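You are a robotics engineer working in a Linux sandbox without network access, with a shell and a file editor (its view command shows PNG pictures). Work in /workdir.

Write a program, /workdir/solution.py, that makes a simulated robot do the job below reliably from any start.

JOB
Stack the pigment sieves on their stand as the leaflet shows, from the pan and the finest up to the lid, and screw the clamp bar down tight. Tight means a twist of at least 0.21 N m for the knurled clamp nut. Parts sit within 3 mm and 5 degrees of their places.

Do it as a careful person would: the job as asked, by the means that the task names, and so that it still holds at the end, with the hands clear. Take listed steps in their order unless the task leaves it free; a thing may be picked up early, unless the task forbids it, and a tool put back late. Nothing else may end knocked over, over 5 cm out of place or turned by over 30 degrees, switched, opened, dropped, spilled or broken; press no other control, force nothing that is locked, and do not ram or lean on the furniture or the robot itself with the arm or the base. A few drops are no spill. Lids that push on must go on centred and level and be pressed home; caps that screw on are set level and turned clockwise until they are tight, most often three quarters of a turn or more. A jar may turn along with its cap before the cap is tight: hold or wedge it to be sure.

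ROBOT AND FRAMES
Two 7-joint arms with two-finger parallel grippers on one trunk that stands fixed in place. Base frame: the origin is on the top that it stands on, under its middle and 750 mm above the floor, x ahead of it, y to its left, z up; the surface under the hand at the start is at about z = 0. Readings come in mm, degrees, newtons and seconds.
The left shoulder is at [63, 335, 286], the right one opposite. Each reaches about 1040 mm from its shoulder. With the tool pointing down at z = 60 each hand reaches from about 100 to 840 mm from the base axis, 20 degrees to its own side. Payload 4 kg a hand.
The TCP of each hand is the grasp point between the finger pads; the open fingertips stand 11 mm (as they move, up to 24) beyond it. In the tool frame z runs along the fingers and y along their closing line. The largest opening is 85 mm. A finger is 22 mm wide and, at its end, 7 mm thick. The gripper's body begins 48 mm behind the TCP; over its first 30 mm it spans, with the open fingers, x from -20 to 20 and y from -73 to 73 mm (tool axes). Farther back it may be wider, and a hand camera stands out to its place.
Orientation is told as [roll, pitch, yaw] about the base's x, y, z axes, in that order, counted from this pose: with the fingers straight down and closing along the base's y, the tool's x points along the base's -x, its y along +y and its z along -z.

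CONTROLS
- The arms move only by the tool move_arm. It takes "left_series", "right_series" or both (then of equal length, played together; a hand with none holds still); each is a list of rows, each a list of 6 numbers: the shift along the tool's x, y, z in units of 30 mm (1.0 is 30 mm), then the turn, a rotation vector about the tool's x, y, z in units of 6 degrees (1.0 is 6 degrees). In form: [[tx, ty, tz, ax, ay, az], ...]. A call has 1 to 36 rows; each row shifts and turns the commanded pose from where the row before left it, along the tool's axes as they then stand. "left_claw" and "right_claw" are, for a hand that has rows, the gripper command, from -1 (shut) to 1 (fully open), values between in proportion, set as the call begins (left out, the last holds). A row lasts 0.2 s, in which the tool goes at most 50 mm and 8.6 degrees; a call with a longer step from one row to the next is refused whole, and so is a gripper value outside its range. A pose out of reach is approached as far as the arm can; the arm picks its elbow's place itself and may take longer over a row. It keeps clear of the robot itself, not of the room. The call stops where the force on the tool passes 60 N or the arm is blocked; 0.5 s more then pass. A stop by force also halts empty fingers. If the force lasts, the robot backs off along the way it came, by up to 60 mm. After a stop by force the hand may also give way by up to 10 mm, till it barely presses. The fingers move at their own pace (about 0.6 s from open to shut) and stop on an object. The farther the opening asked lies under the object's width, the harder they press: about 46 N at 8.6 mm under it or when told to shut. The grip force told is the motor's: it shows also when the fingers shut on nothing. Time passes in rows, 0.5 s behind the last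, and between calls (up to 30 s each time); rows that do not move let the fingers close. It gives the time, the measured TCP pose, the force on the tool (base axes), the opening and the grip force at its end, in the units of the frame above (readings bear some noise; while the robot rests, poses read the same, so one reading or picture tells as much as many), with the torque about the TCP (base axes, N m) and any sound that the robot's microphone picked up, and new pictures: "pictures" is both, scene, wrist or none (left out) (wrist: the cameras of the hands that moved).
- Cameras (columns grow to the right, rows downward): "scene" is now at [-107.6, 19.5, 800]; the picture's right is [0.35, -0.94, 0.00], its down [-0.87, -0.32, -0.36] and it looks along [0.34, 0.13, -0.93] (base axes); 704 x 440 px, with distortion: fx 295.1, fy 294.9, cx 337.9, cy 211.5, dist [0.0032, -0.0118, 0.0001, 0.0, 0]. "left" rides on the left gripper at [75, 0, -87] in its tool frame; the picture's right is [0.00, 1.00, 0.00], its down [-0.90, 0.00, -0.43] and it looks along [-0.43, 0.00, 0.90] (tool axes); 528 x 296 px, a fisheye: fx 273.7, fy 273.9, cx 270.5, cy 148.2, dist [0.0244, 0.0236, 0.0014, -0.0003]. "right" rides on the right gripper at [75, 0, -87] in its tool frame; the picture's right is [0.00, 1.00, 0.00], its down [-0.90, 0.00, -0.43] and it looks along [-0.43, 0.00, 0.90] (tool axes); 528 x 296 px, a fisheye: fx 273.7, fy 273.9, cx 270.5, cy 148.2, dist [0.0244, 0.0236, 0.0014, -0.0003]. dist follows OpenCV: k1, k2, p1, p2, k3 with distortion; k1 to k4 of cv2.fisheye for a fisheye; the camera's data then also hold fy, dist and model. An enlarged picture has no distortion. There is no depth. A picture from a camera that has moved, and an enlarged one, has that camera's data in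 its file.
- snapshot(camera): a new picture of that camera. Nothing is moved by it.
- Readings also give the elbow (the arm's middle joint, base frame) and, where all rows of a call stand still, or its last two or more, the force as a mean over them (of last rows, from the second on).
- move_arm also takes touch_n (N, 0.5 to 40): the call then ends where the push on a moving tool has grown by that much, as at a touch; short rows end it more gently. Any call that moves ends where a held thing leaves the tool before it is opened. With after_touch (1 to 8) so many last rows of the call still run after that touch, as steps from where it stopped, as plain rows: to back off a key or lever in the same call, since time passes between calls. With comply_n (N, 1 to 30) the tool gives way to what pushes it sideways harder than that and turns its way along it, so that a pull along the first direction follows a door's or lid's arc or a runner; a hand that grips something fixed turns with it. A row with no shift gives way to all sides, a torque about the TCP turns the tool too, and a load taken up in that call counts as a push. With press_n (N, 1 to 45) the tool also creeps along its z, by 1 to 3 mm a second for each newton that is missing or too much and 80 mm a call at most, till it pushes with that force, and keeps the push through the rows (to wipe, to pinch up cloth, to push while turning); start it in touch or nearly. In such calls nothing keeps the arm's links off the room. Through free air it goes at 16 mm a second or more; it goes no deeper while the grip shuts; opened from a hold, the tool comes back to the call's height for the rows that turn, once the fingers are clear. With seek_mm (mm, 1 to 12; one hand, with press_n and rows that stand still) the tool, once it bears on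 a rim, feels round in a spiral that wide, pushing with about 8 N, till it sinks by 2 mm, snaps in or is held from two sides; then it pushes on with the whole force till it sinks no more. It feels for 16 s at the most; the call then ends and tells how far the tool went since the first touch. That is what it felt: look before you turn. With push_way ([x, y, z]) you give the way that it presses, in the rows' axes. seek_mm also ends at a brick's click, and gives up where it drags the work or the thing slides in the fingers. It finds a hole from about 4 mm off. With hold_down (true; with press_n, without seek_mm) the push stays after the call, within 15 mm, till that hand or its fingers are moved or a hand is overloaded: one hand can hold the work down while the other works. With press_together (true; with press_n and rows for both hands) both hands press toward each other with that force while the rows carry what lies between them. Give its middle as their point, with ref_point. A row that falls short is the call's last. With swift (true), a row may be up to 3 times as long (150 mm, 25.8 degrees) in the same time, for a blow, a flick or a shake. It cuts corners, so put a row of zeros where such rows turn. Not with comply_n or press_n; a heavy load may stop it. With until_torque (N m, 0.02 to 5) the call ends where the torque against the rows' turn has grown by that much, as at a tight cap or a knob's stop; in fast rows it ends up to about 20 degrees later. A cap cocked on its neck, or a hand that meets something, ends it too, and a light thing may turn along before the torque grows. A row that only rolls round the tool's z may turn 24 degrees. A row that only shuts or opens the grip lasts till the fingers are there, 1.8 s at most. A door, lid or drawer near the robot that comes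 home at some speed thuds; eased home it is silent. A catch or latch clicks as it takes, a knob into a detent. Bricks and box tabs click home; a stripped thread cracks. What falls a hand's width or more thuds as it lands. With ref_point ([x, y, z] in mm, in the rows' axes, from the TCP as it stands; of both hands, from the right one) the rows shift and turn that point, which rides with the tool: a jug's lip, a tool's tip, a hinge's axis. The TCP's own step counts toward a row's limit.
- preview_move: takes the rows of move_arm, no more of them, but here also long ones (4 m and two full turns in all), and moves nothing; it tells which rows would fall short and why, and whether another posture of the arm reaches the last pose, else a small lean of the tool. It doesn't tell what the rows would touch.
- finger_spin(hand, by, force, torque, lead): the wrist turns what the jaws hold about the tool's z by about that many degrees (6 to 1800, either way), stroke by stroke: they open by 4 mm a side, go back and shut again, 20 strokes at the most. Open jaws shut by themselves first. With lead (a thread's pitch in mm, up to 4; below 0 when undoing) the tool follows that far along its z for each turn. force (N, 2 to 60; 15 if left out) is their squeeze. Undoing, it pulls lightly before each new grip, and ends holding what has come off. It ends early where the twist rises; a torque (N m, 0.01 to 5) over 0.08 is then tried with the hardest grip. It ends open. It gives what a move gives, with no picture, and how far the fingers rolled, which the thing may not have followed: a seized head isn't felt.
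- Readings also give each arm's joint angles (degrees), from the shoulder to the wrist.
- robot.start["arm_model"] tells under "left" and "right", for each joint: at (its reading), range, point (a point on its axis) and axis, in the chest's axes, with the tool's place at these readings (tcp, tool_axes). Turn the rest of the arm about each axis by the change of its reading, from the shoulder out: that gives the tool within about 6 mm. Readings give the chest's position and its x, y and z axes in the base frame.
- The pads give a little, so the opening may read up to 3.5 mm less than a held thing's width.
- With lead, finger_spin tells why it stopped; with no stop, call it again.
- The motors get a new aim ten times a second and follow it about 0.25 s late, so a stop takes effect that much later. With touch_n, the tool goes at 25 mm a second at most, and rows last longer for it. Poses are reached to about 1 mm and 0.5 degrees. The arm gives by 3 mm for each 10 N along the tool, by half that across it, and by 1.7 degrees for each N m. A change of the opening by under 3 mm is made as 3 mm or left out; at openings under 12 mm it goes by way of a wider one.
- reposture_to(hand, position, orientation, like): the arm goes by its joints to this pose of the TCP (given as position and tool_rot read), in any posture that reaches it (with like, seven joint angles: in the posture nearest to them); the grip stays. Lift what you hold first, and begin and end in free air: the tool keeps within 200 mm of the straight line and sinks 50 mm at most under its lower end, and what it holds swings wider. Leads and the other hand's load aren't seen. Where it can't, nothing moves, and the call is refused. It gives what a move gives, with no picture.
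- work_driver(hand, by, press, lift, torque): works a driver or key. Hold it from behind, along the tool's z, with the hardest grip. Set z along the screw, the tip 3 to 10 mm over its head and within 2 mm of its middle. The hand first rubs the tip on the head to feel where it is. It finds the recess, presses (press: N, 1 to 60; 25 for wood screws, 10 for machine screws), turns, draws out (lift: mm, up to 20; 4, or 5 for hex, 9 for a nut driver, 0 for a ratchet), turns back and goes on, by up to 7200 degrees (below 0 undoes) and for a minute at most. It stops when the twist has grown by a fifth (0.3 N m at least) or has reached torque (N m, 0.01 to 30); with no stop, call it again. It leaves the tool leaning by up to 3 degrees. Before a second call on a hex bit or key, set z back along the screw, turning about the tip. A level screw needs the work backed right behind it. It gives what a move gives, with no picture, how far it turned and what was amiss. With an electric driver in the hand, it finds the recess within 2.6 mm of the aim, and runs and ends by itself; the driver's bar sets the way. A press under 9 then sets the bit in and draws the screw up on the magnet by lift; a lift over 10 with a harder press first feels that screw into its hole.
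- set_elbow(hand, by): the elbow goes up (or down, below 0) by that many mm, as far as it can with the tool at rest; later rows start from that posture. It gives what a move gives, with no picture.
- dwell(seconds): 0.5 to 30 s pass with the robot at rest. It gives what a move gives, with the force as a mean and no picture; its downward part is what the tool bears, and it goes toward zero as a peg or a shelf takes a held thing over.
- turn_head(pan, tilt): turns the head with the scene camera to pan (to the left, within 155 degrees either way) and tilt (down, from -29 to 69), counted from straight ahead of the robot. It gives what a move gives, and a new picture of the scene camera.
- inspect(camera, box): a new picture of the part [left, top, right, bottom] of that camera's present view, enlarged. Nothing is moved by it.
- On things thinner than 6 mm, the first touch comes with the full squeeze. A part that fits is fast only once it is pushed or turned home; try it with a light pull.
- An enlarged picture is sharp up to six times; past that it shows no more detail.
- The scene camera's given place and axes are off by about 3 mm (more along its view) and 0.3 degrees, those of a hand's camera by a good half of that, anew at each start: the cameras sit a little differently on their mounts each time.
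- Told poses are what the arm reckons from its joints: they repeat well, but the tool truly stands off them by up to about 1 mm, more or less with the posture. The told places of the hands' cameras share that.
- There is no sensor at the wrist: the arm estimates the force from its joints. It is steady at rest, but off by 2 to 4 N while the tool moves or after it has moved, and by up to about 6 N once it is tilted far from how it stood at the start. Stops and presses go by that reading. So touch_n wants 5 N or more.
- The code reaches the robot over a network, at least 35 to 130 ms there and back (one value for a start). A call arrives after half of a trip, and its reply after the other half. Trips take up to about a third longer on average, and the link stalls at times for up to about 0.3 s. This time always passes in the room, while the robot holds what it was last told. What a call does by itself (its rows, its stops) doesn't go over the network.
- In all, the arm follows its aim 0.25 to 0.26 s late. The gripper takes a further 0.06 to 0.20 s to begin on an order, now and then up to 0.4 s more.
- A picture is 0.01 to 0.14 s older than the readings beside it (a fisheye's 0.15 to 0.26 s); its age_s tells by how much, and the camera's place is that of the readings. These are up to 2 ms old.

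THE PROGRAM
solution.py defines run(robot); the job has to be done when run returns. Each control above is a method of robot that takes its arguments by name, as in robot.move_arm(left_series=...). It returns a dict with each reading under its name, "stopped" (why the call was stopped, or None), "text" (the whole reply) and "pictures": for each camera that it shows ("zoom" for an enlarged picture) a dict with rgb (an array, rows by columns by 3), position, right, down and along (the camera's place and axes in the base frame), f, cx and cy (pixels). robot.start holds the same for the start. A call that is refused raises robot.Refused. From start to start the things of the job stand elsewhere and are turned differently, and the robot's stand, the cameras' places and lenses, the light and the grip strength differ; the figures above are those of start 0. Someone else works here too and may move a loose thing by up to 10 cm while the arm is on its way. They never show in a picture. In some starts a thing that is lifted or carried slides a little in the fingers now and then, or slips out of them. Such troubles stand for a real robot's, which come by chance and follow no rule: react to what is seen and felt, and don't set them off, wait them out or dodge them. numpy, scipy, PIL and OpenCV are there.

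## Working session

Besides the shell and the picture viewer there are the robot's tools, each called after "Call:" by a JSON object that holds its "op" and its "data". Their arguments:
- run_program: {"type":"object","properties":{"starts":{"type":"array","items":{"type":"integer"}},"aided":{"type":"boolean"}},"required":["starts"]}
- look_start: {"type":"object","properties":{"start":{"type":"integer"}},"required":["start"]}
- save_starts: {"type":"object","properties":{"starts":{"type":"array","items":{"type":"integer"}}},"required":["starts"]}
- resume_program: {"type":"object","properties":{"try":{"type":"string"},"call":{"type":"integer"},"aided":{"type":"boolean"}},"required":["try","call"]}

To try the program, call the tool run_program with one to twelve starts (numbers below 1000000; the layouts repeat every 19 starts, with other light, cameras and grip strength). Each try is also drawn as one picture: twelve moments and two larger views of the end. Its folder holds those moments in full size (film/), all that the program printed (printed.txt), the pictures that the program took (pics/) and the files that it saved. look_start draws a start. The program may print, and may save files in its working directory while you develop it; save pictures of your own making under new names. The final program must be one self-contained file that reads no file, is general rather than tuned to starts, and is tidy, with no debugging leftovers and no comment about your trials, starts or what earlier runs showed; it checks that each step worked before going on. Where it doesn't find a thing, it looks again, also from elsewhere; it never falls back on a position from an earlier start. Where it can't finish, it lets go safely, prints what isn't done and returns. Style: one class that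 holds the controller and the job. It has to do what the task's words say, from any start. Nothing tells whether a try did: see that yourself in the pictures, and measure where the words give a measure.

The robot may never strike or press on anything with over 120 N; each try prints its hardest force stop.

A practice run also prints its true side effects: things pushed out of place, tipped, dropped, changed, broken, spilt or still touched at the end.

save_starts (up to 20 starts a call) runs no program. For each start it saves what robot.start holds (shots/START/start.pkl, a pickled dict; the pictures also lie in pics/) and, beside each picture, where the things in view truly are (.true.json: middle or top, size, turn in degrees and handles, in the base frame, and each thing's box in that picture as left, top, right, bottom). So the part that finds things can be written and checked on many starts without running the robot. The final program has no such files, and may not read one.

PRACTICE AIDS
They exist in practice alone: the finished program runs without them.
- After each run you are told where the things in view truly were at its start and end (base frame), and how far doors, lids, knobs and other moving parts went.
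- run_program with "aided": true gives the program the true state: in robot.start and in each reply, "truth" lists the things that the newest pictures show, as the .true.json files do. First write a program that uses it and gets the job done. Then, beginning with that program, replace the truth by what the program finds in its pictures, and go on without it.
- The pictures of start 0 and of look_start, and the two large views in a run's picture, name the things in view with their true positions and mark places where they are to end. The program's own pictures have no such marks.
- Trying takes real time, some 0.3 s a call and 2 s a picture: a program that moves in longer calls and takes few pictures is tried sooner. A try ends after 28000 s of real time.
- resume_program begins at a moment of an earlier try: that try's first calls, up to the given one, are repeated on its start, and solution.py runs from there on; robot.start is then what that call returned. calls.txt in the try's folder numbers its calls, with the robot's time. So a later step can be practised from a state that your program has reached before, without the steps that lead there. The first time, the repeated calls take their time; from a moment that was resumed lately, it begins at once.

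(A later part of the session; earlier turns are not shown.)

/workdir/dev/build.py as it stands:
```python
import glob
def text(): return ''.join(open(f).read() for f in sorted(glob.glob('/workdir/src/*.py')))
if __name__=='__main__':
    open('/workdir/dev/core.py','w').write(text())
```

View /workdir/v/a.png

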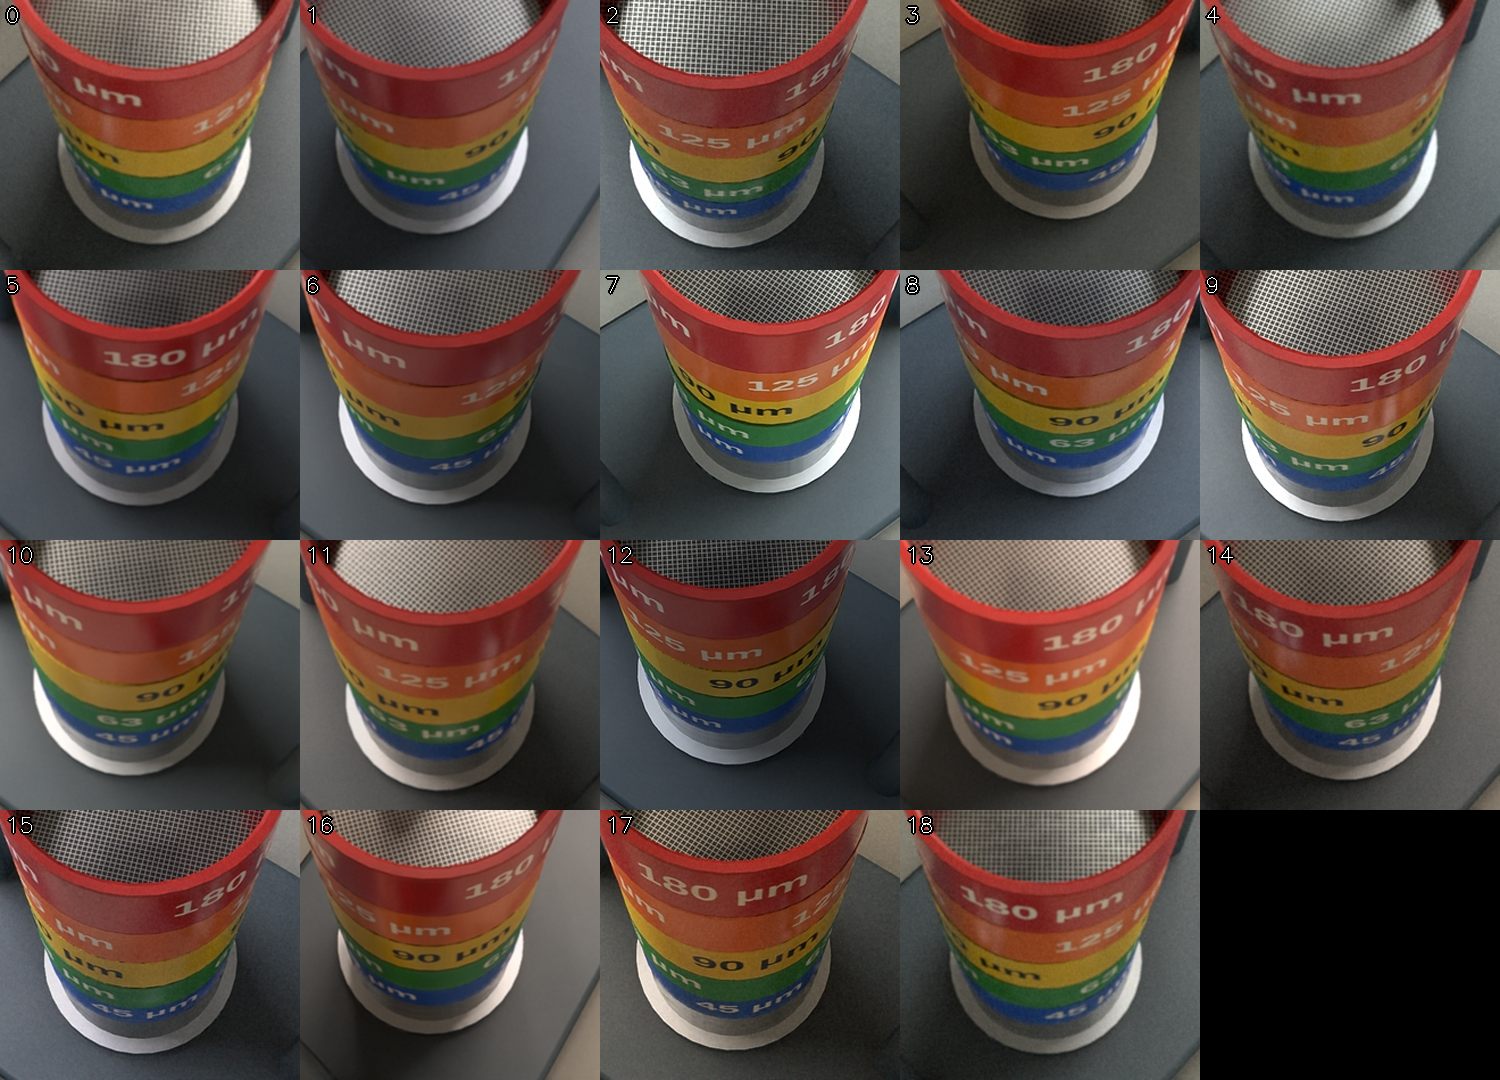

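```bash
cd /workdir && python3 dev/build.py && wc -l dev/core.py && cat src/a_head.py src/b_geom.py
```

```text
1419 dev/core.py
"""Stack the pigment sieves on their stand and screw the clamp bar down.

Lengths are in mm and angles in degrees. A pose is a 4 x 4 matrix in the base frame. A shape is
a tuple of tubes and boxes, and a body is a pair of a shape and a pose. The same shapes serve to
find things by their edges in the pictures and to keep the hands clear of them.
"""
from collections import namedtuple
from contextlib import suppress
from functools import lru_cache
from types import SimpleNamespace

import cv2
import numpy as np
from scipy.ndimage import map_coordinates, maximum_filter
from scipy.optimize import least_squares
from scipy.spatial.transform import Rotation

# ------------------------------------------------------------------------------------ shapes

Solid = namedtuple("Solid", "round a b low high x y")
Fit = namedtuple("Fit", "score pose")


def tube(outer, inner, low, high, x=0.0, y=0.0):
    return Solid(True, outer, inner, low, high, x, y)


def box(half_x, half_y, low, high, x=0.0, y=0.0):
    return Solid(False, half_x, half_y, low, high, x, y)


POST_X = 60.0
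SIEVE = (tube(27, 24.4, -7.6, 14), tube(24.2, 0, -12, -7.6))
PAN = (tube(27, 24.5, -9.5, 16), tube(24.2, 0, -14, -9.3))
LID = (tube(11.8, 0, -2.5, 10.4), tube(27, 0, -4.8, -2.5), tube(24, 0, -9.7, -4.8))
BAR = (box(75.7, 11.8, -5.8, 6), tube(4.55, 0, 6, 6, -POST_X), tube(4.55, 0, 6, 6, POST_X))
NUT = (tube(13.8, 4.2, -3, 7), tube(8, 4.2, -7, -3))
STUDS = (tube(4, 0, 184, 208, -POST_X), tube(4, 0, 184, 208, POST_X))
STAND = (tube(31.2, 24.9, 25, 31), tube(6.5, 0, 25, 184, -POST_X), tube(6.5, 0, 25, 184, POST_X), *STUDS)
PLATE = (box(85, 55, 11, 25),)
BOARD = (box(360, 150, 0, 11),)
LEAFLET = (box(210, 96, 0, 2), box(210, 1, 2, 265, 0, -93))
LEAFLET_LEAN = np.array([[1, 0, 0, 0], [0, 1, 0.577, 0], [0, 0, 1, 0], [0, 0, 0, 1]])
TABLE = (box(2000, 2000, -100, 0),)
CLUTTER = (box(2000, 2000, -100, 45),)

# The edge evidence that a part in plain view gives at the least.
FULL_EVIDENCE = {PAN: 85, SIEVE: 50, LID: 95, BAR: 155, NUT: 42}

# A tint is a hue, how far the hue may be off, and the least and most saturation.
STEEL = (0, 180, 0.0, 0.28)
BRASS = (39, 11, 0.5, 1.0)
SIEVE_TINTS = {"blue 45": (227, 20, 0.3, 1.0), "green 63": (118, 35, 0.22, 1.0),
               "yellow 90": (46, 12, 0.47, 1.0), "orange 125": (20, 10, 0.5, 1.0),
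               "red 180": (1, 11, 0.4, 1.0)}


def make_parts():
    """The parts in the leaflet's order.

    Each has its height, the place of its middle on the stand, how far above that place it first
    meets the stand, and a grip for when it is upright and one for when it is overturned. A grip is
    the width between the fingers and how deep they reach down the sides.
    """
    def part(name, shape, tint, height, seat, entry, *grips):
        return SimpleNamespace(name=name, shape=shape, tint=tint, height=height, seat=seat,
                               entry=entry, grips=grips, width=grips[0][0], depth=grips[0][1],
                               opening=85, pose=None, seated=False, needs_turning=shape is NUT,
                               may_be_toppled=False, fell_at=None, wrong_spots=[], misses=0, steps=0,
                               stand_checked=False)

    return ([part("pan", PAN, STEEL, 32, shift(z=40.8), 6, (54, 14), (54, 17))]
            + [part(f"{name} um sieve", SIEVE, tint, 28, shift(z=64.7 + 21.9 * level), 6, (54, 13), (54, 17))
               for level, (name, tint) in enumerate(SIEVE_TINTS.items())]
            + [part("lid", LID, STEEL, 22, shift(z=171.3), 6, (24, 10), (54, 15)),
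               part("clamp bar", BAR, STEEL, 12, shift(z=190), 26, (24, 8.5))]
            + [part(f"{name} clamp nut", NUT, BRASS, 14, shift(x=x, z=210), 7, (28, 9), (28, 11))
               for name, x in (("first", -POST_X), ("second", POST_X))])


def tip_of(gap):
    """How far the fingertips stand beyond the TCP at this opening."""
    return np.sqrt(57.15 ** 2 - (gap / 2 - 5.1) ** 2) - 32.2


def finger_shape(gap):
    half, tip = round(gap) / 2, tip_of(round(gap))
    spread = (64 - 0.78 * half) / 2
    return tuple(solid for side in (-1, 1) for solid in (
        box(11, 3.75, tip - 38, tip, y=side * (half + 3.75)),
        box(11, 7.25, tip - 50, tip - 8, y=side * (half + 7.25)),
        box(14, spread, -92, tip - 40, y=side * (half + 2 + spread))))


WRIST_SHAPE = (box(20, 43, -100, -45), tube(37.5, 0, -190, -100), tube(48, 0, -350, -190),
               box(12.5, 17, -117, -80, x=-42.5), box(31, 13, -112, -80, x=67),
               box(21, 46, -160, -138, x=58))

# ---------------------------------------------------------------------------------- geometry


def shift(x=0.0, y=0.0, z=0.0):
    pose = np.eye(4)
    pose[:3, 3] = x, y, z
    return pose


def turn(x=0.0, y=0.0, z=0.0):
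    """The turn by this rotation vector."""
    pose = np.eye(4)
    pose[:3, :3] = Rotation.from_rotvec([x, y, z], degrees=True).as_matrix()
    return pose


def inverse(pose):
    return np.linalg.inv(pose)


def apply(pose, points):
    return np.asarray(points, float) @ pose[:3, :3].T + pose[:3, 3]


def moved_to(pose, position):
    return shift(*(position - pose[:3, 3])) @ pose


def rotation_vector(pose):
    return Rotation.from_matrix(pose[:3, :3]).as_rotvec(degrees=True)


def tilt_of(pose):
    """The angle between a pose's z and the z of the frame that it is given in."""
    return np.degrees(np.arccos(np.clip(pose[2, 2], -1, 1)))


def heading(vector):
    return np.degrees(np.arctan2(vector[1], vector[0]))


def levelled(pose):
    return shift(*pose[:2, 3]) @ turn(z=heading(pose[:, 0]))


def wrapped(angle):
    return (angle + 180) % 360 - 180


def hidden(points, eye, body, margin):
    """Which points the body, grown by the margin, hides from the eye."""
    shape, pose = body
    back = inverse(pose)
    origin = apply(back, eye)
    rays = apply(back, points) - origin
    rays[np.abs(rays) < 1e-6] = 1e-6
    hit = np.zeros(len(points), bool)
    for solid in shape:
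        centre = np.array([solid.x, solid.y, (solid.low + solid.high) / 2]) - origin
        half = np.array([solid.a, solid.a if solid.round else solid.b,
                         (solid.high - solid.low) / 2]) + margin
        middle, spread = centre / rays, half / np.abs(rays)
        enter = np.maximum((middle - spread).max(1), 0)
        leave = np.minimum((middle + spread).min(1), 1)
        through = enter < leave
        if solid.round:
            flat = rays[:, :2]
            nearest = np.clip(flat @ centre[:2] / (flat ** 2).sum(1), enter, leave)
            radii = np.linalg.norm(np.stack([nearest, enter, leave])[..., None] * flat - centre[:2],
                                   axis=2)
            through &= (radii[0] < solid.a + margin) & (radii.max(0) > solid.b - margin * (solid.b > 0))
        hit |= through
    return hit


def segment(start, end, step):
    """Points along a straight edge, each with the edge's direction."""
    start, way = np.array(start, float), np.subtract(end, start)
    length = np.linalg.norm(way)
    count = int(round(length / step))
    shares = (np.arange(count)[:, None] + 0.5) / max(count, 1)
    return np.hstack([start + shares * way, np.tile(way / max(length, 1e-9), (count, 1))])


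@lru_cache(maxsize=None)
def creases(shape, step):
    """Points along the rims and edges of a shape, each with the edge's direction."""
    edges = []
    for solid in shape:
        centre = np.array([solid.x, solid.y, 0, 0, 0, 0])
        for z in (solid.low, solid.high):
            if solid.round:
                for radius in filter(None, (solid.a, solid.b)):
                    angles = np.linspace(0, 2 * np.pi, max(12, int(6.3 * radius / step)), False)
                    cos, sin = np.cos(angles), np.sin(angles)
                    edges.append(centre + np.c_[radius * cos, radius * sin, z + 0 * cos,
                                                -sin, cos, 0 * cos])
            else:
                corners = [(solid.a, solid.b), (-solid.a, solid.b), (-solid.a, -solid.b),
                           (solid.a, -solid.b)]
                for this, other in zip(corners, corners[1:] + corners[:1]):
                    edges.append(centre + segment((*this, z), (*other, z), step))
                    edges.append(centre + segment((*this, solid.low), (*this, z), step))
    return np.vstack(edges)


def outline(body, eye, step):
    """Points and directions of the edges and contours that a body shows to the eye."""
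    shape, pose = body
    local_eye = apply(inverse(pose), eye)
    edges = [creases(shape, step)]
    for solid in shape:
        toward = local_eye[:2] - (solid.x, solid.y)
        distance = np.linalg.norm(toward)
        if solid.round and distance > solid.a:
            for side in (-1, 1):
                angle = np.arctan2(toward[1], toward[0]) + side * np.arccos(solid.a / distance)
                spot = solid.x + solid.a * np.cos(angle), solid.y + solid.a * np.sin(angle)
                pace = step / np.sin(np.arctan2(distance, abs(local_eye[2] - solid.high)))
                edges.append(segment((*spot, solid.low), (*spot, solid.high), pace))
    edges = np.vstack(edges)
    points = apply(pose, edges[:, :3])
    shown = ~hidden(points, eye, body, -0.1)
    return points[shown], edges[shown, 3:] @ pose[:3, :3].T


def distance_to(body, points):
    """How far the nearest point is from a body's filled solids; below 0 where it is inside."""
    shape, pose = body
    local = apply(inverse(pose), points)
    nearest = np.inf
    for solid in shape:
        x, y = np.abs(local[..., 0] - solid.x), np.abs(local[..., 1] - solid.y)
        across = np.hypot(x, y) - solid.a if solid.round else np.maximum(x - solid.a, y - solid.b)
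        along = np.maximum(solid.low - local[..., 2], local[..., 2] - solid.high)
        apart = np.where((across > 0) & (along > 0), np.hypot(across, along), np.maximum(across, along))
        nearest = min(nearest, apart.min())
    return nearest


@lru_cache(maxsize=None)
def skin(shape):
    """Points all over the faces of a shape, close enough that no post slips between them."""
    points = []
    for solid in shape:
        levels = np.linspace(solid.low, solid.high, 2 + int((solid.high - solid.low) / 12))
        half_y = solid.a if solid.round else solid.b
        x, y = (grid.ravel() for grid in np.meshgrid(np.linspace(-1, 1, 2 + int(solid.a / 5)),
                                                     np.linspace(-1, 1, 2 + int(half_y / 5))))
        ring = np.maximum(np.abs(x), np.abs(y))
        squeeze = ring / (np.hypot(x, y) + 1e-9) if solid.round else 1
        flat = np.c_[solid.x + solid.a * x * squeeze, solid.y + half_y * y * squeeze]
        for z in levels:
            layer = flat if z in (solid.low, solid.high) else flat[ring > 0.999]
            points.append(np.c_[layer, np.full(len(layer), z)])
    return np.vstack(points)


def clearances(points, poses, obstacles):
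    """For each obstacle, how near these points come to it as they ride through the poses."""
    swept = np.vstack([apply(pose, points) for pose in poses])
    return np.array([distance_to(body, swept) for body in obstacles])


def stacked(parts):
    """Those of the parts that are in their places, as one shape in the stand's frame."""
    return tuple(solid._replace(low=solid.low + part.seat[2, 3], high=solid.high + part.seat[2, 3],
                                x=solid.x + part.seat[0, 3])
                 for part in parts if part.seated for solid in part.shape)


def overlap(body, other):
    return min(distance_to(body, other[1][:3, 3]), distance_to(other, body[1][:3, 3])) < 6


# ------------------------------------------------------------------------------- tool poses

DOWN = turn(y=180)
WRIST = (0, 0, -309.5)


def lean_and_yaw(pose):
    """A tool pose's turn, as a turn about the vertical and then a lean (a rotation vector)."""
    axis = np.cross((0, 0, 1), -pose[:3, 2])
    lean = axis / (np.linalg.norm(axis) + 1e-12) * tilt_of(pose @ DOWN)
    return lean, heading((turn(*-lean) @ pose @ DOWN)[:, 0])


def bearing(shoulder, pose):
    return heading(apply(pose, WRIST) - shoulder)


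def twist_of(shoulder, pose):
    """How far the wrist is rolled from its middle, where the camera points away from the shoulder."""
    return wrapped(lean_and_yaw(pose)[1] - 180 - bearing(shoulder, pose))


def in_reach(shoulder, pose, spare=0.0):
    return 264 + spare < np.linalg.norm(apply(pose, WRIST) - shoulder) < 724 - spare


def between(shoulder, start, goal, shares):
    """Tool poses on the straight way to the goal, rolling the way that the wrist allows."""
    (lean, yaw), goal_lean = lean_and_yaw(start), lean_and_yaw(goal)[0]
    roll = (twist_of(shoulder, goal) - twist_of(shoulder, start)
            + wrapped(bearing(shoulder, goal) - bearing(shoulder, start)))
    return [shift(*(start + share * (goal - start))[:3, 3]) @ turn(*(lean + share * (goal_lean - lean)))
            @ turn(z=yaw + share * roll) @ DOWN for share in shares]


def way(shoulder, start, goal, stride, swing=7.5):
    """The poses from start to goal, no more than a stride and a swing apart."""
    nudged = between(shoulder, start, goal, [0.01])[0]
    angle = 100 * np.linalg.norm(rotation_vector(inverse(start) @ nudged))
    count = int(max(np.linalg.norm((goal - start)[:3, 3]) / stride, angle / swing)) + 1
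    return between(shoulder, start, goal, np.linspace(0, 1, count + 1))


def rows_through(poses):
    steps = [inverse(here) @ there for here, there in zip(poses, poses[1:])]
    return [np.r_[step[:3, 3] / 30, rotation_vector(step) / 6].tolist() for step in steps]


def grasp_pose(part, end, pitch):
    """The tool's pose as it grips a part from its end, pitched about the line between the fingers.

    The pads take the part nearer to their lower corner the more they are pitched. A part that lies
    on its side is gripped a little under its axis.
    """
    sin, cos = np.abs([np.sin(np.radians(pitch)), np.cos(np.radians(pitch))])
    pitched = DOWN @ turn(y=-pitch)
    if tilt_of(end) > 55:
        corner = 7 * np.clip(-(end @ pitched)[2, 0] / 0.6, -1, 1)
        depth, beyond = part.depth / 2, part.depth / 2 * cos + 5 * sin
    else:
        corner = 8 * np.clip(pitch / 40, -1, 1)
        depth, beyond = part.depth - (11 - abs(corner)) * sin, 0
    return end @ shift(z=part.height / 2 - depth) @ pitched @ shift(-corner, 0, beyond - tip_of(part.width))


def in_line(tool, grasp):
    """Whether the tool comes to the grasp by going along its own axis, give or take a little."""
    error = inverse(tool) @ grasp
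    return np.hypot(*error[:2, 3]) < 25 and np.trace(error[:3, :3]) > 1 + 2 * np.cos(np.radians(12))


def pitch_in(held):
    """How far a held part is turned from upright, about the line between the fingers."""
    return np.degrees(np.arctan2(-held[0, 2], -held[2, 2]))


def aligned(part, pose, seat):
    """The part's pose on the seat that takes the least turning from this pose."""
    yaw = lean_and_yaw(inverse(seat) @ pose @ DOWN)[1]
    return seat @ turn(z=180 * round(yaw / 180) if part.shape is BAR else yaw)


def sits_on(part, pose, seat):
    """Whether a part is in its place; a nut may be anywhere along its stud."""
    error = inverse(seat) @ pose
    aside, low, high, tilt = {NUT: (7, -10, 3, 12), BAR: (2.8, -2.4, 2.4, 6)}.get(part.shape, (2.8, -2.4, 2.4, 4))
    askew = part.shape is BAR and abs(error[1, 0]) > 0.05
    return np.hypot(*error[:2, 3]) < aside and low < error[2, 3] < high and tilt_of(error) < tilt and not askew
```

```bash
cd /workdir && cat src/c_vision.py
```

```text
# ------------------------------------------------------------------------------------ vision


def camera_pose(picture):
    pose = shift(*picture["position"])
    axes = np.column_stack([picture["right"], picture["down"], picture["along"]])
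    pose[:3, :3] = Rotation.from_matrix(axes).as_matrix()
    return pose


def make_view(picture, correction=np.eye(4), grey=128.0):
    """An enlarged picture with its camera, whose pose is corrected and whose grey is known."""
    pose = camera_pose(picture) @ correction
    return SimpleNamespace(rgb=np.asarray(picture["rgb"], np.float32), pose=pose, eye=pose[:3, 3],
                           back=inverse(pose), f=picture["f"], grey=grey, fields={},
                           middle=np.array([picture["cx"], picture["cy"]]))


def project(view, points):
    local = apply(view.back, points)
    return view.middle + view.f * local[..., :2] / np.maximum(local[..., 2:], 1)


def lift(view, pixels, height):
    """Where the rays through these pixels meet a level plane."""
    rays = np.c_[(pixels - view.middle) / view.f, np.ones(len(pixels))] @ view.pose[:3, :3].T
    return view.eye + rays * (height - view.eye[2]) / np.minimum(rays[:, 2:], -1e-3)


def pixels_per_mm(view, point):
    return view.f / max(apply(view.back, point)[2], 1)


def in_picture(view, pixels):
    return np.all((pixels > 2) & (pixels < np.array(view.rgb.shape[1::-1]) - 3), axis=-1)


def edge_field(view, blur):
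    """Each pixel's edge as a complex number: its contrast squared, at twice its angle."""
    blur = max(1.0, round(2 * blur) / 2)
    if blur not in view.fields:
        tones = cv2.GaussianBlur(np.log(view.rgb + 20), (0, 0), blur)
        down, right = np.gradient(tones, axis=(0, 1))
        field = ((right + 1j * down) ** 2).mean(2) * blur ** 2
        field[[0, -1]] = field[:, [0, -1]] = 0
        view.fields[blur] = field / (np.abs(field) + 0.012 ** 2), field
    return view.fields[blur]


def image_edges(view, body, step, screens):
    """The edge points of a body that no screen hides, their pixels and their normals there.

    Where several edges fall together in the picture, only one of them counts.
    """
    points, ways = outline(body, view.eye, step)
    for screen in screens:
        shown = ~hidden(points, view.eye, screen, 0.5)
        points, ways = points[shown], ways[shown]
    pixels = project(view, points)
    cells = np.rint(pixels / (0.6 * step * pixels_per_mm(view, body[1][:3, 3]))) @ (1, 1j)
    single = np.unique(cells, return_index=True)[1]
    points, ways, pixels = points[single], ways[single], pixels[single]
    along = project(view, points + 0.1 * ways) - pixels
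    normals = along[:, ::-1] * (1, -1) / (np.linalg.norm(along, axis=1, keepdims=True) + 1e-9)
    return points, pixels, normals


def slide(view, body, reach, pace, screens):
    """Slides a body level by up to the reach, to where its edges agree best with the picture."""
    pose = body[1]
    scale = pixels_per_mm(view, pose[:3, 3])
    pace = max(pace, 1.2 / scale)
    field = edge_field(view, 0.7 * pace * scale)[0]
    points, pixels, normals = image_edges(view, body, 3 * pace, screens)
    steps = pace * np.arange(-(reach // pace), reach // pace + 1)
    moves = np.stack(np.meshgrid(steps, steps), -1).reshape(-1, 2)
    rates = np.stack([project(view, points + axis) - pixels for axis in np.eye(3)[:2]])
    columns, rows = (np.clip(pixels[:, k] + 0.5 + moves @ rates[..., k], 0, size - 1).astype(int)
                     for k, size in enumerate(field.shape[::-1]))
    expected = ((normals[:, 0] - 1j * normals[:, 1]) ** 2).astype(np.complex64)
    scores = (field[rows, columns] @ expected).real / max(len(pixels), 20)
    best = np.argmax(scores)
    return Fit(scores[best], shift(*moves[best]) @ pose)


def edge_offsets(view, pixels, normals, window, blur):
    """How far along each normal the picture has an edge, and how sure that is."""
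    soft, field = edge_field(view, blur)
    steps = np.linspace(-2.5, 2.5, 31) * window
    spots = (pixels[:, None] + steps[:, None] * normals[:, None]).T[::-1]
    expected = (normals[:, 0] - 1j * normals[:, 1]) ** 2
    profile = (map_coordinates(field, spots, order=1) * expected).real.T
    strength = (map_coordinates(soft, spots, order=1) * expected).real.T[:, 1:-1]
    before, here, after = profile[:, :-2], profile[:, 1:-1], profile[:, 2:]
    peak = (here > before) & (here >= after) & (strength > 0)
    bend = np.minimum(before - 2 * here + after, -1e-12)
    places = steps[1:-1] + np.clip(0.5 * (before - after) / bend, -1, 1) * (steps[1] - steps[0])
    weights = peak * strength ** 2 * np.exp(-0.5 * (places / window) ** 2)
    return (weights * places).sum(1) / (weights.sum(1) + 1e-9), weights.max(1)


def refine(view, body, slack, screens=(), windows=(1.5, 0.8, 0.4)):
    """Fits a body's pose to the edges in a picture.

    The slack tells how far the pose may be off along and about the body's own axes, the windows
    how far from its edges the picture is searched, round by round.
    """
    shape, pose = body
    axes = np.kron(np.eye(2), pose[:3, :3])
    stiffness = inverse(axes @ np.diag(np.square(slack)) @ axes.T)
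    scale = pixels_per_mm(view, pose[:3, 3])
    travelled, sure = np.zeros(6), np.zeros(1)
    for window in np.repeat(windows, 3):
        window = max(window * scale, 1.0)
        points, pixels, normals = image_edges(view, (shape, pose), 2.0, screens)
        shown = in_picture(view, pixels)
        if shown.sum() < 20:
            return Fit(0.0, pose)
        points, pixels, normals = points[shown], pixels[shown], normals[shown]
        offsets, sure = edge_offsets(view, pixels, normals, window, window / 3)
        pull = np.stack([((project(view, points + axis) - pixels) * normals).sum(1)
                         for axis in np.eye(3)], 1)
        jacobian = np.c_[pull, np.radians(np.cross(points - pose[:3, 3], pull))]
        weighted = jacobian.T * sure / (1.5 * window) ** 2
        step = np.linalg.solve(weighted @ jacobian + stiffness,
                               weighted @ offsets - stiffness @ travelled)
        travelled += step
        pose = moved_to(turn(*step[3:]) @ pose, pose[:3, 3] + step[:3])
    return Fit(sure.mean(), pose)


def evidence(view, body, screens):
    """How much of the picture's edges a body explains, less its edges that the picture lacks."""
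    scale = pixels_per_mm(view, body[1][:3, 3])
    window = max(0.4 * scale, 1.0)
    _, pixels, normals = image_edges(view, body, 1.0, screens)
    shown = in_picture(view, pixels)
    offsets, sure = edge_offsets(view, pixels[shown], normals[shown], window, window / 3)
    order = np.argsort(-sure)
    cells = np.rint((pixels[shown] + offsets[:, None] * normals[shown]) / (1.5 * scale))
    return (sure[order][np.unique(cells[order], axis=0, return_index=True)[1]] - 0.3).sum()


def search(view, shape, poses, reach, slack, screens=(), pace=1.5, tries=4, variants=lambda pose: ()):
    """The fit of a shape that has the most evidence.

    It is begun from the first pose, from the most promising of the others that stand upright, lie
    and are overturned, and at last from the variants of the best so far.
    """
    def best_of(starts, *fits):
        windows = pace * np.array([1, 0.55, 0.3])
        fits += tuple(refine(view, (shape, pose), slack, screens, windows)
                      for score, pose in starts if score > 0.35)
        return max(fits, key=lambda fit: evidence(view, (shape, fit.pose), screens),
                   default=Fit(0.0, first.pose))

    first, *others = (slide(view, (shape, pose), reach, pace, screens) for pose in poses)
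    others.sort(key=lambda fit: -fit.score)
    sides = ([fit for fit in others if tilt_of(fit.pose) // 61 == side] for side in range(3))
    best = best_of([first] + [fit for fits in sides for fit in fits[:tries]])
    return best_of([slide(view, (shape, pose), 6 * pace, pace / 2, screens)
                    for pose in variants(best.pose)], best)


def busy_spots(view, centre):
    """Places on the table where edges of all directions crowd together, as they do on a part."""
    scale = pixels_per_mm(view, centre)
    field = edge_field(view, scale)[0]
    total, real, imaginary = (cv2.GaussianBlur(layer, (0, 0), 14 * scale)
                              for layer in (np.abs(field), field.real, field.imag))
    busy = total - np.hypot(real, imaginary)
    peaks = (busy == maximum_filter(busy, 3 + int(22 * scale))) & (busy > 0.08)
    return lift(view, np.argwhere(peaks)[:, ::-1], 20.0)


def colours_at(view, points):
    pixels = project(view, points)
    columns, rows = np.rint(pixels[in_picture(view, pixels)]).astype(int).T
    return view.rgb[rows, columns]


def level_patch(centre, radius):
    steps = np.linspace(-radius, radius, 41)
    return centre + np.stack(np.meshgrid(steps, steps, [0.0]), -1).reshape(-1, 3)


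def board_grey(view, board):
    """The board's colour in this picture, which tells the camera's cast."""
    return np.median(colours_at(view, apply(board, level_patch((0, 0, 11), 130))), axis=0)


def tint_share(view, points, tint):
    """The share of these points at which the picture shows the tint; glare counts for little."""
    colours = colours_at(view, points)
    if not len(colours):
        return 0.0
    hue, saturation, _ = cv2.cvtColor(np.float32([colours / view.grey]), cv2.COLOR_RGB2HSV)[0].T
    tinted = (np.abs(wrapped(hue - tint[0])) <= tint[1]) & (saturation >= tint[2]) & (saturation <= tint[3])
    glare = np.sum(~tinted & (colours.max(1) > 225))
    return (tinted.sum() + 0.05 * glare) / (len(colours) - 0.9 * glare)


def fit_part(view, part, poses, reach, slack, screens, tries=4):
    """The best fit of a part, marked down where it is mostly hidden or the picture lacks its tint."""
    def look_alikes(pose):
        widest = max(part.shape, key=lambda solid: solid.a)
        upended = pose @ shift(z=widest.low + widest.high) @ DOWN
        return [upended, levelled(pose), levelled(upended)] * (part.may_be_toppled and part.shape is not BAR)

    score, pose = search(view, part.shape, poses, reach, slack, screens, tries=tries, variants=look_alikes)
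    patch = level_patch(pose[:3, 3], 1.6 * part.shape[0].a)
    patch = patch[hidden(2 * patch - view.eye, view.eye, (part.shape[:1], pose), -0.6)]
    shown = in_picture(view, project(view, patch))
    for screen in screens:
        shown &= ~hidden(patch, view.eye, screen, 0.5)
    return Fit(score * min(1.0, shown.sum() / max(0.4 * len(patch), 1))
               * min(1.0, tint_share(view, patch[shown], part.tint) / 0.6), pose)


def leanings(*tilts):
    """The upright pose and, for each of these tilts, poses that lean so in all directions."""
    poses = [np.eye(4)]
    for tilt in tilts:
        count = max(1, int(round(24 * np.sin(np.radians(tilt)) ** 0.8)))
        poses += [turn(z=360 * k / count) @ turn(x=tilt) for k in range(count)]
    return poses


def resting_poses(shape, spot, toppled):
    """The ways in which a part may lie at a busy spot; a bar has one of its holes there."""
    if shape is BAR:
        turns = [turn(z=angle) @ shift(x=POST_X) for angle in range(0, 360, 5)]
    elif shape is NUT:
        turns = leanings(22, 45, 90, *[135, 160, 180] * toppled)
    else:
        turns = leanings(12, 24, *[40, 65, 90, 140, 160, 180] * toppled)
    corners = creases(shape, 6.0)[:, :3]
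    return [shift(*spot[:2], spot[2] - apply(pose, corners)[:, 2].min()) @ pose for pose in turns]


def calibrate(sightings):
    """A hand camera's mounting error and the stand's pose, from the stand as seen in turned views.

    A sighting is the camera's given pose and the stand's pose as fitted with it.
    """
    marks = np.array([(x, 0, z) for x in (-POST_X, POST_X) for z in (30, 200)])
    first = sightings[0][1]

    def unpack(values):
        return (shift(*values[:3]) @ turn(*values[3:6]),
                shift(*(first[:2, 3] + values[6:8])) @ turn(z=heading(first[:, 0]) + values[8]))

    def misfit(values):
        correction, stand = unpack(values)
        errors = [apply(camera @ correction @ inverse(camera) @ seen, marks) - apply(stand, marks)
                  for camera, seen in sightings]
        return np.r_[np.ravel(errors), values[:3] / 5, values[3:6] / 0.3]

    solution = least_squares(misfit, np.zeros(9))
    return unpack(solution.x)
```

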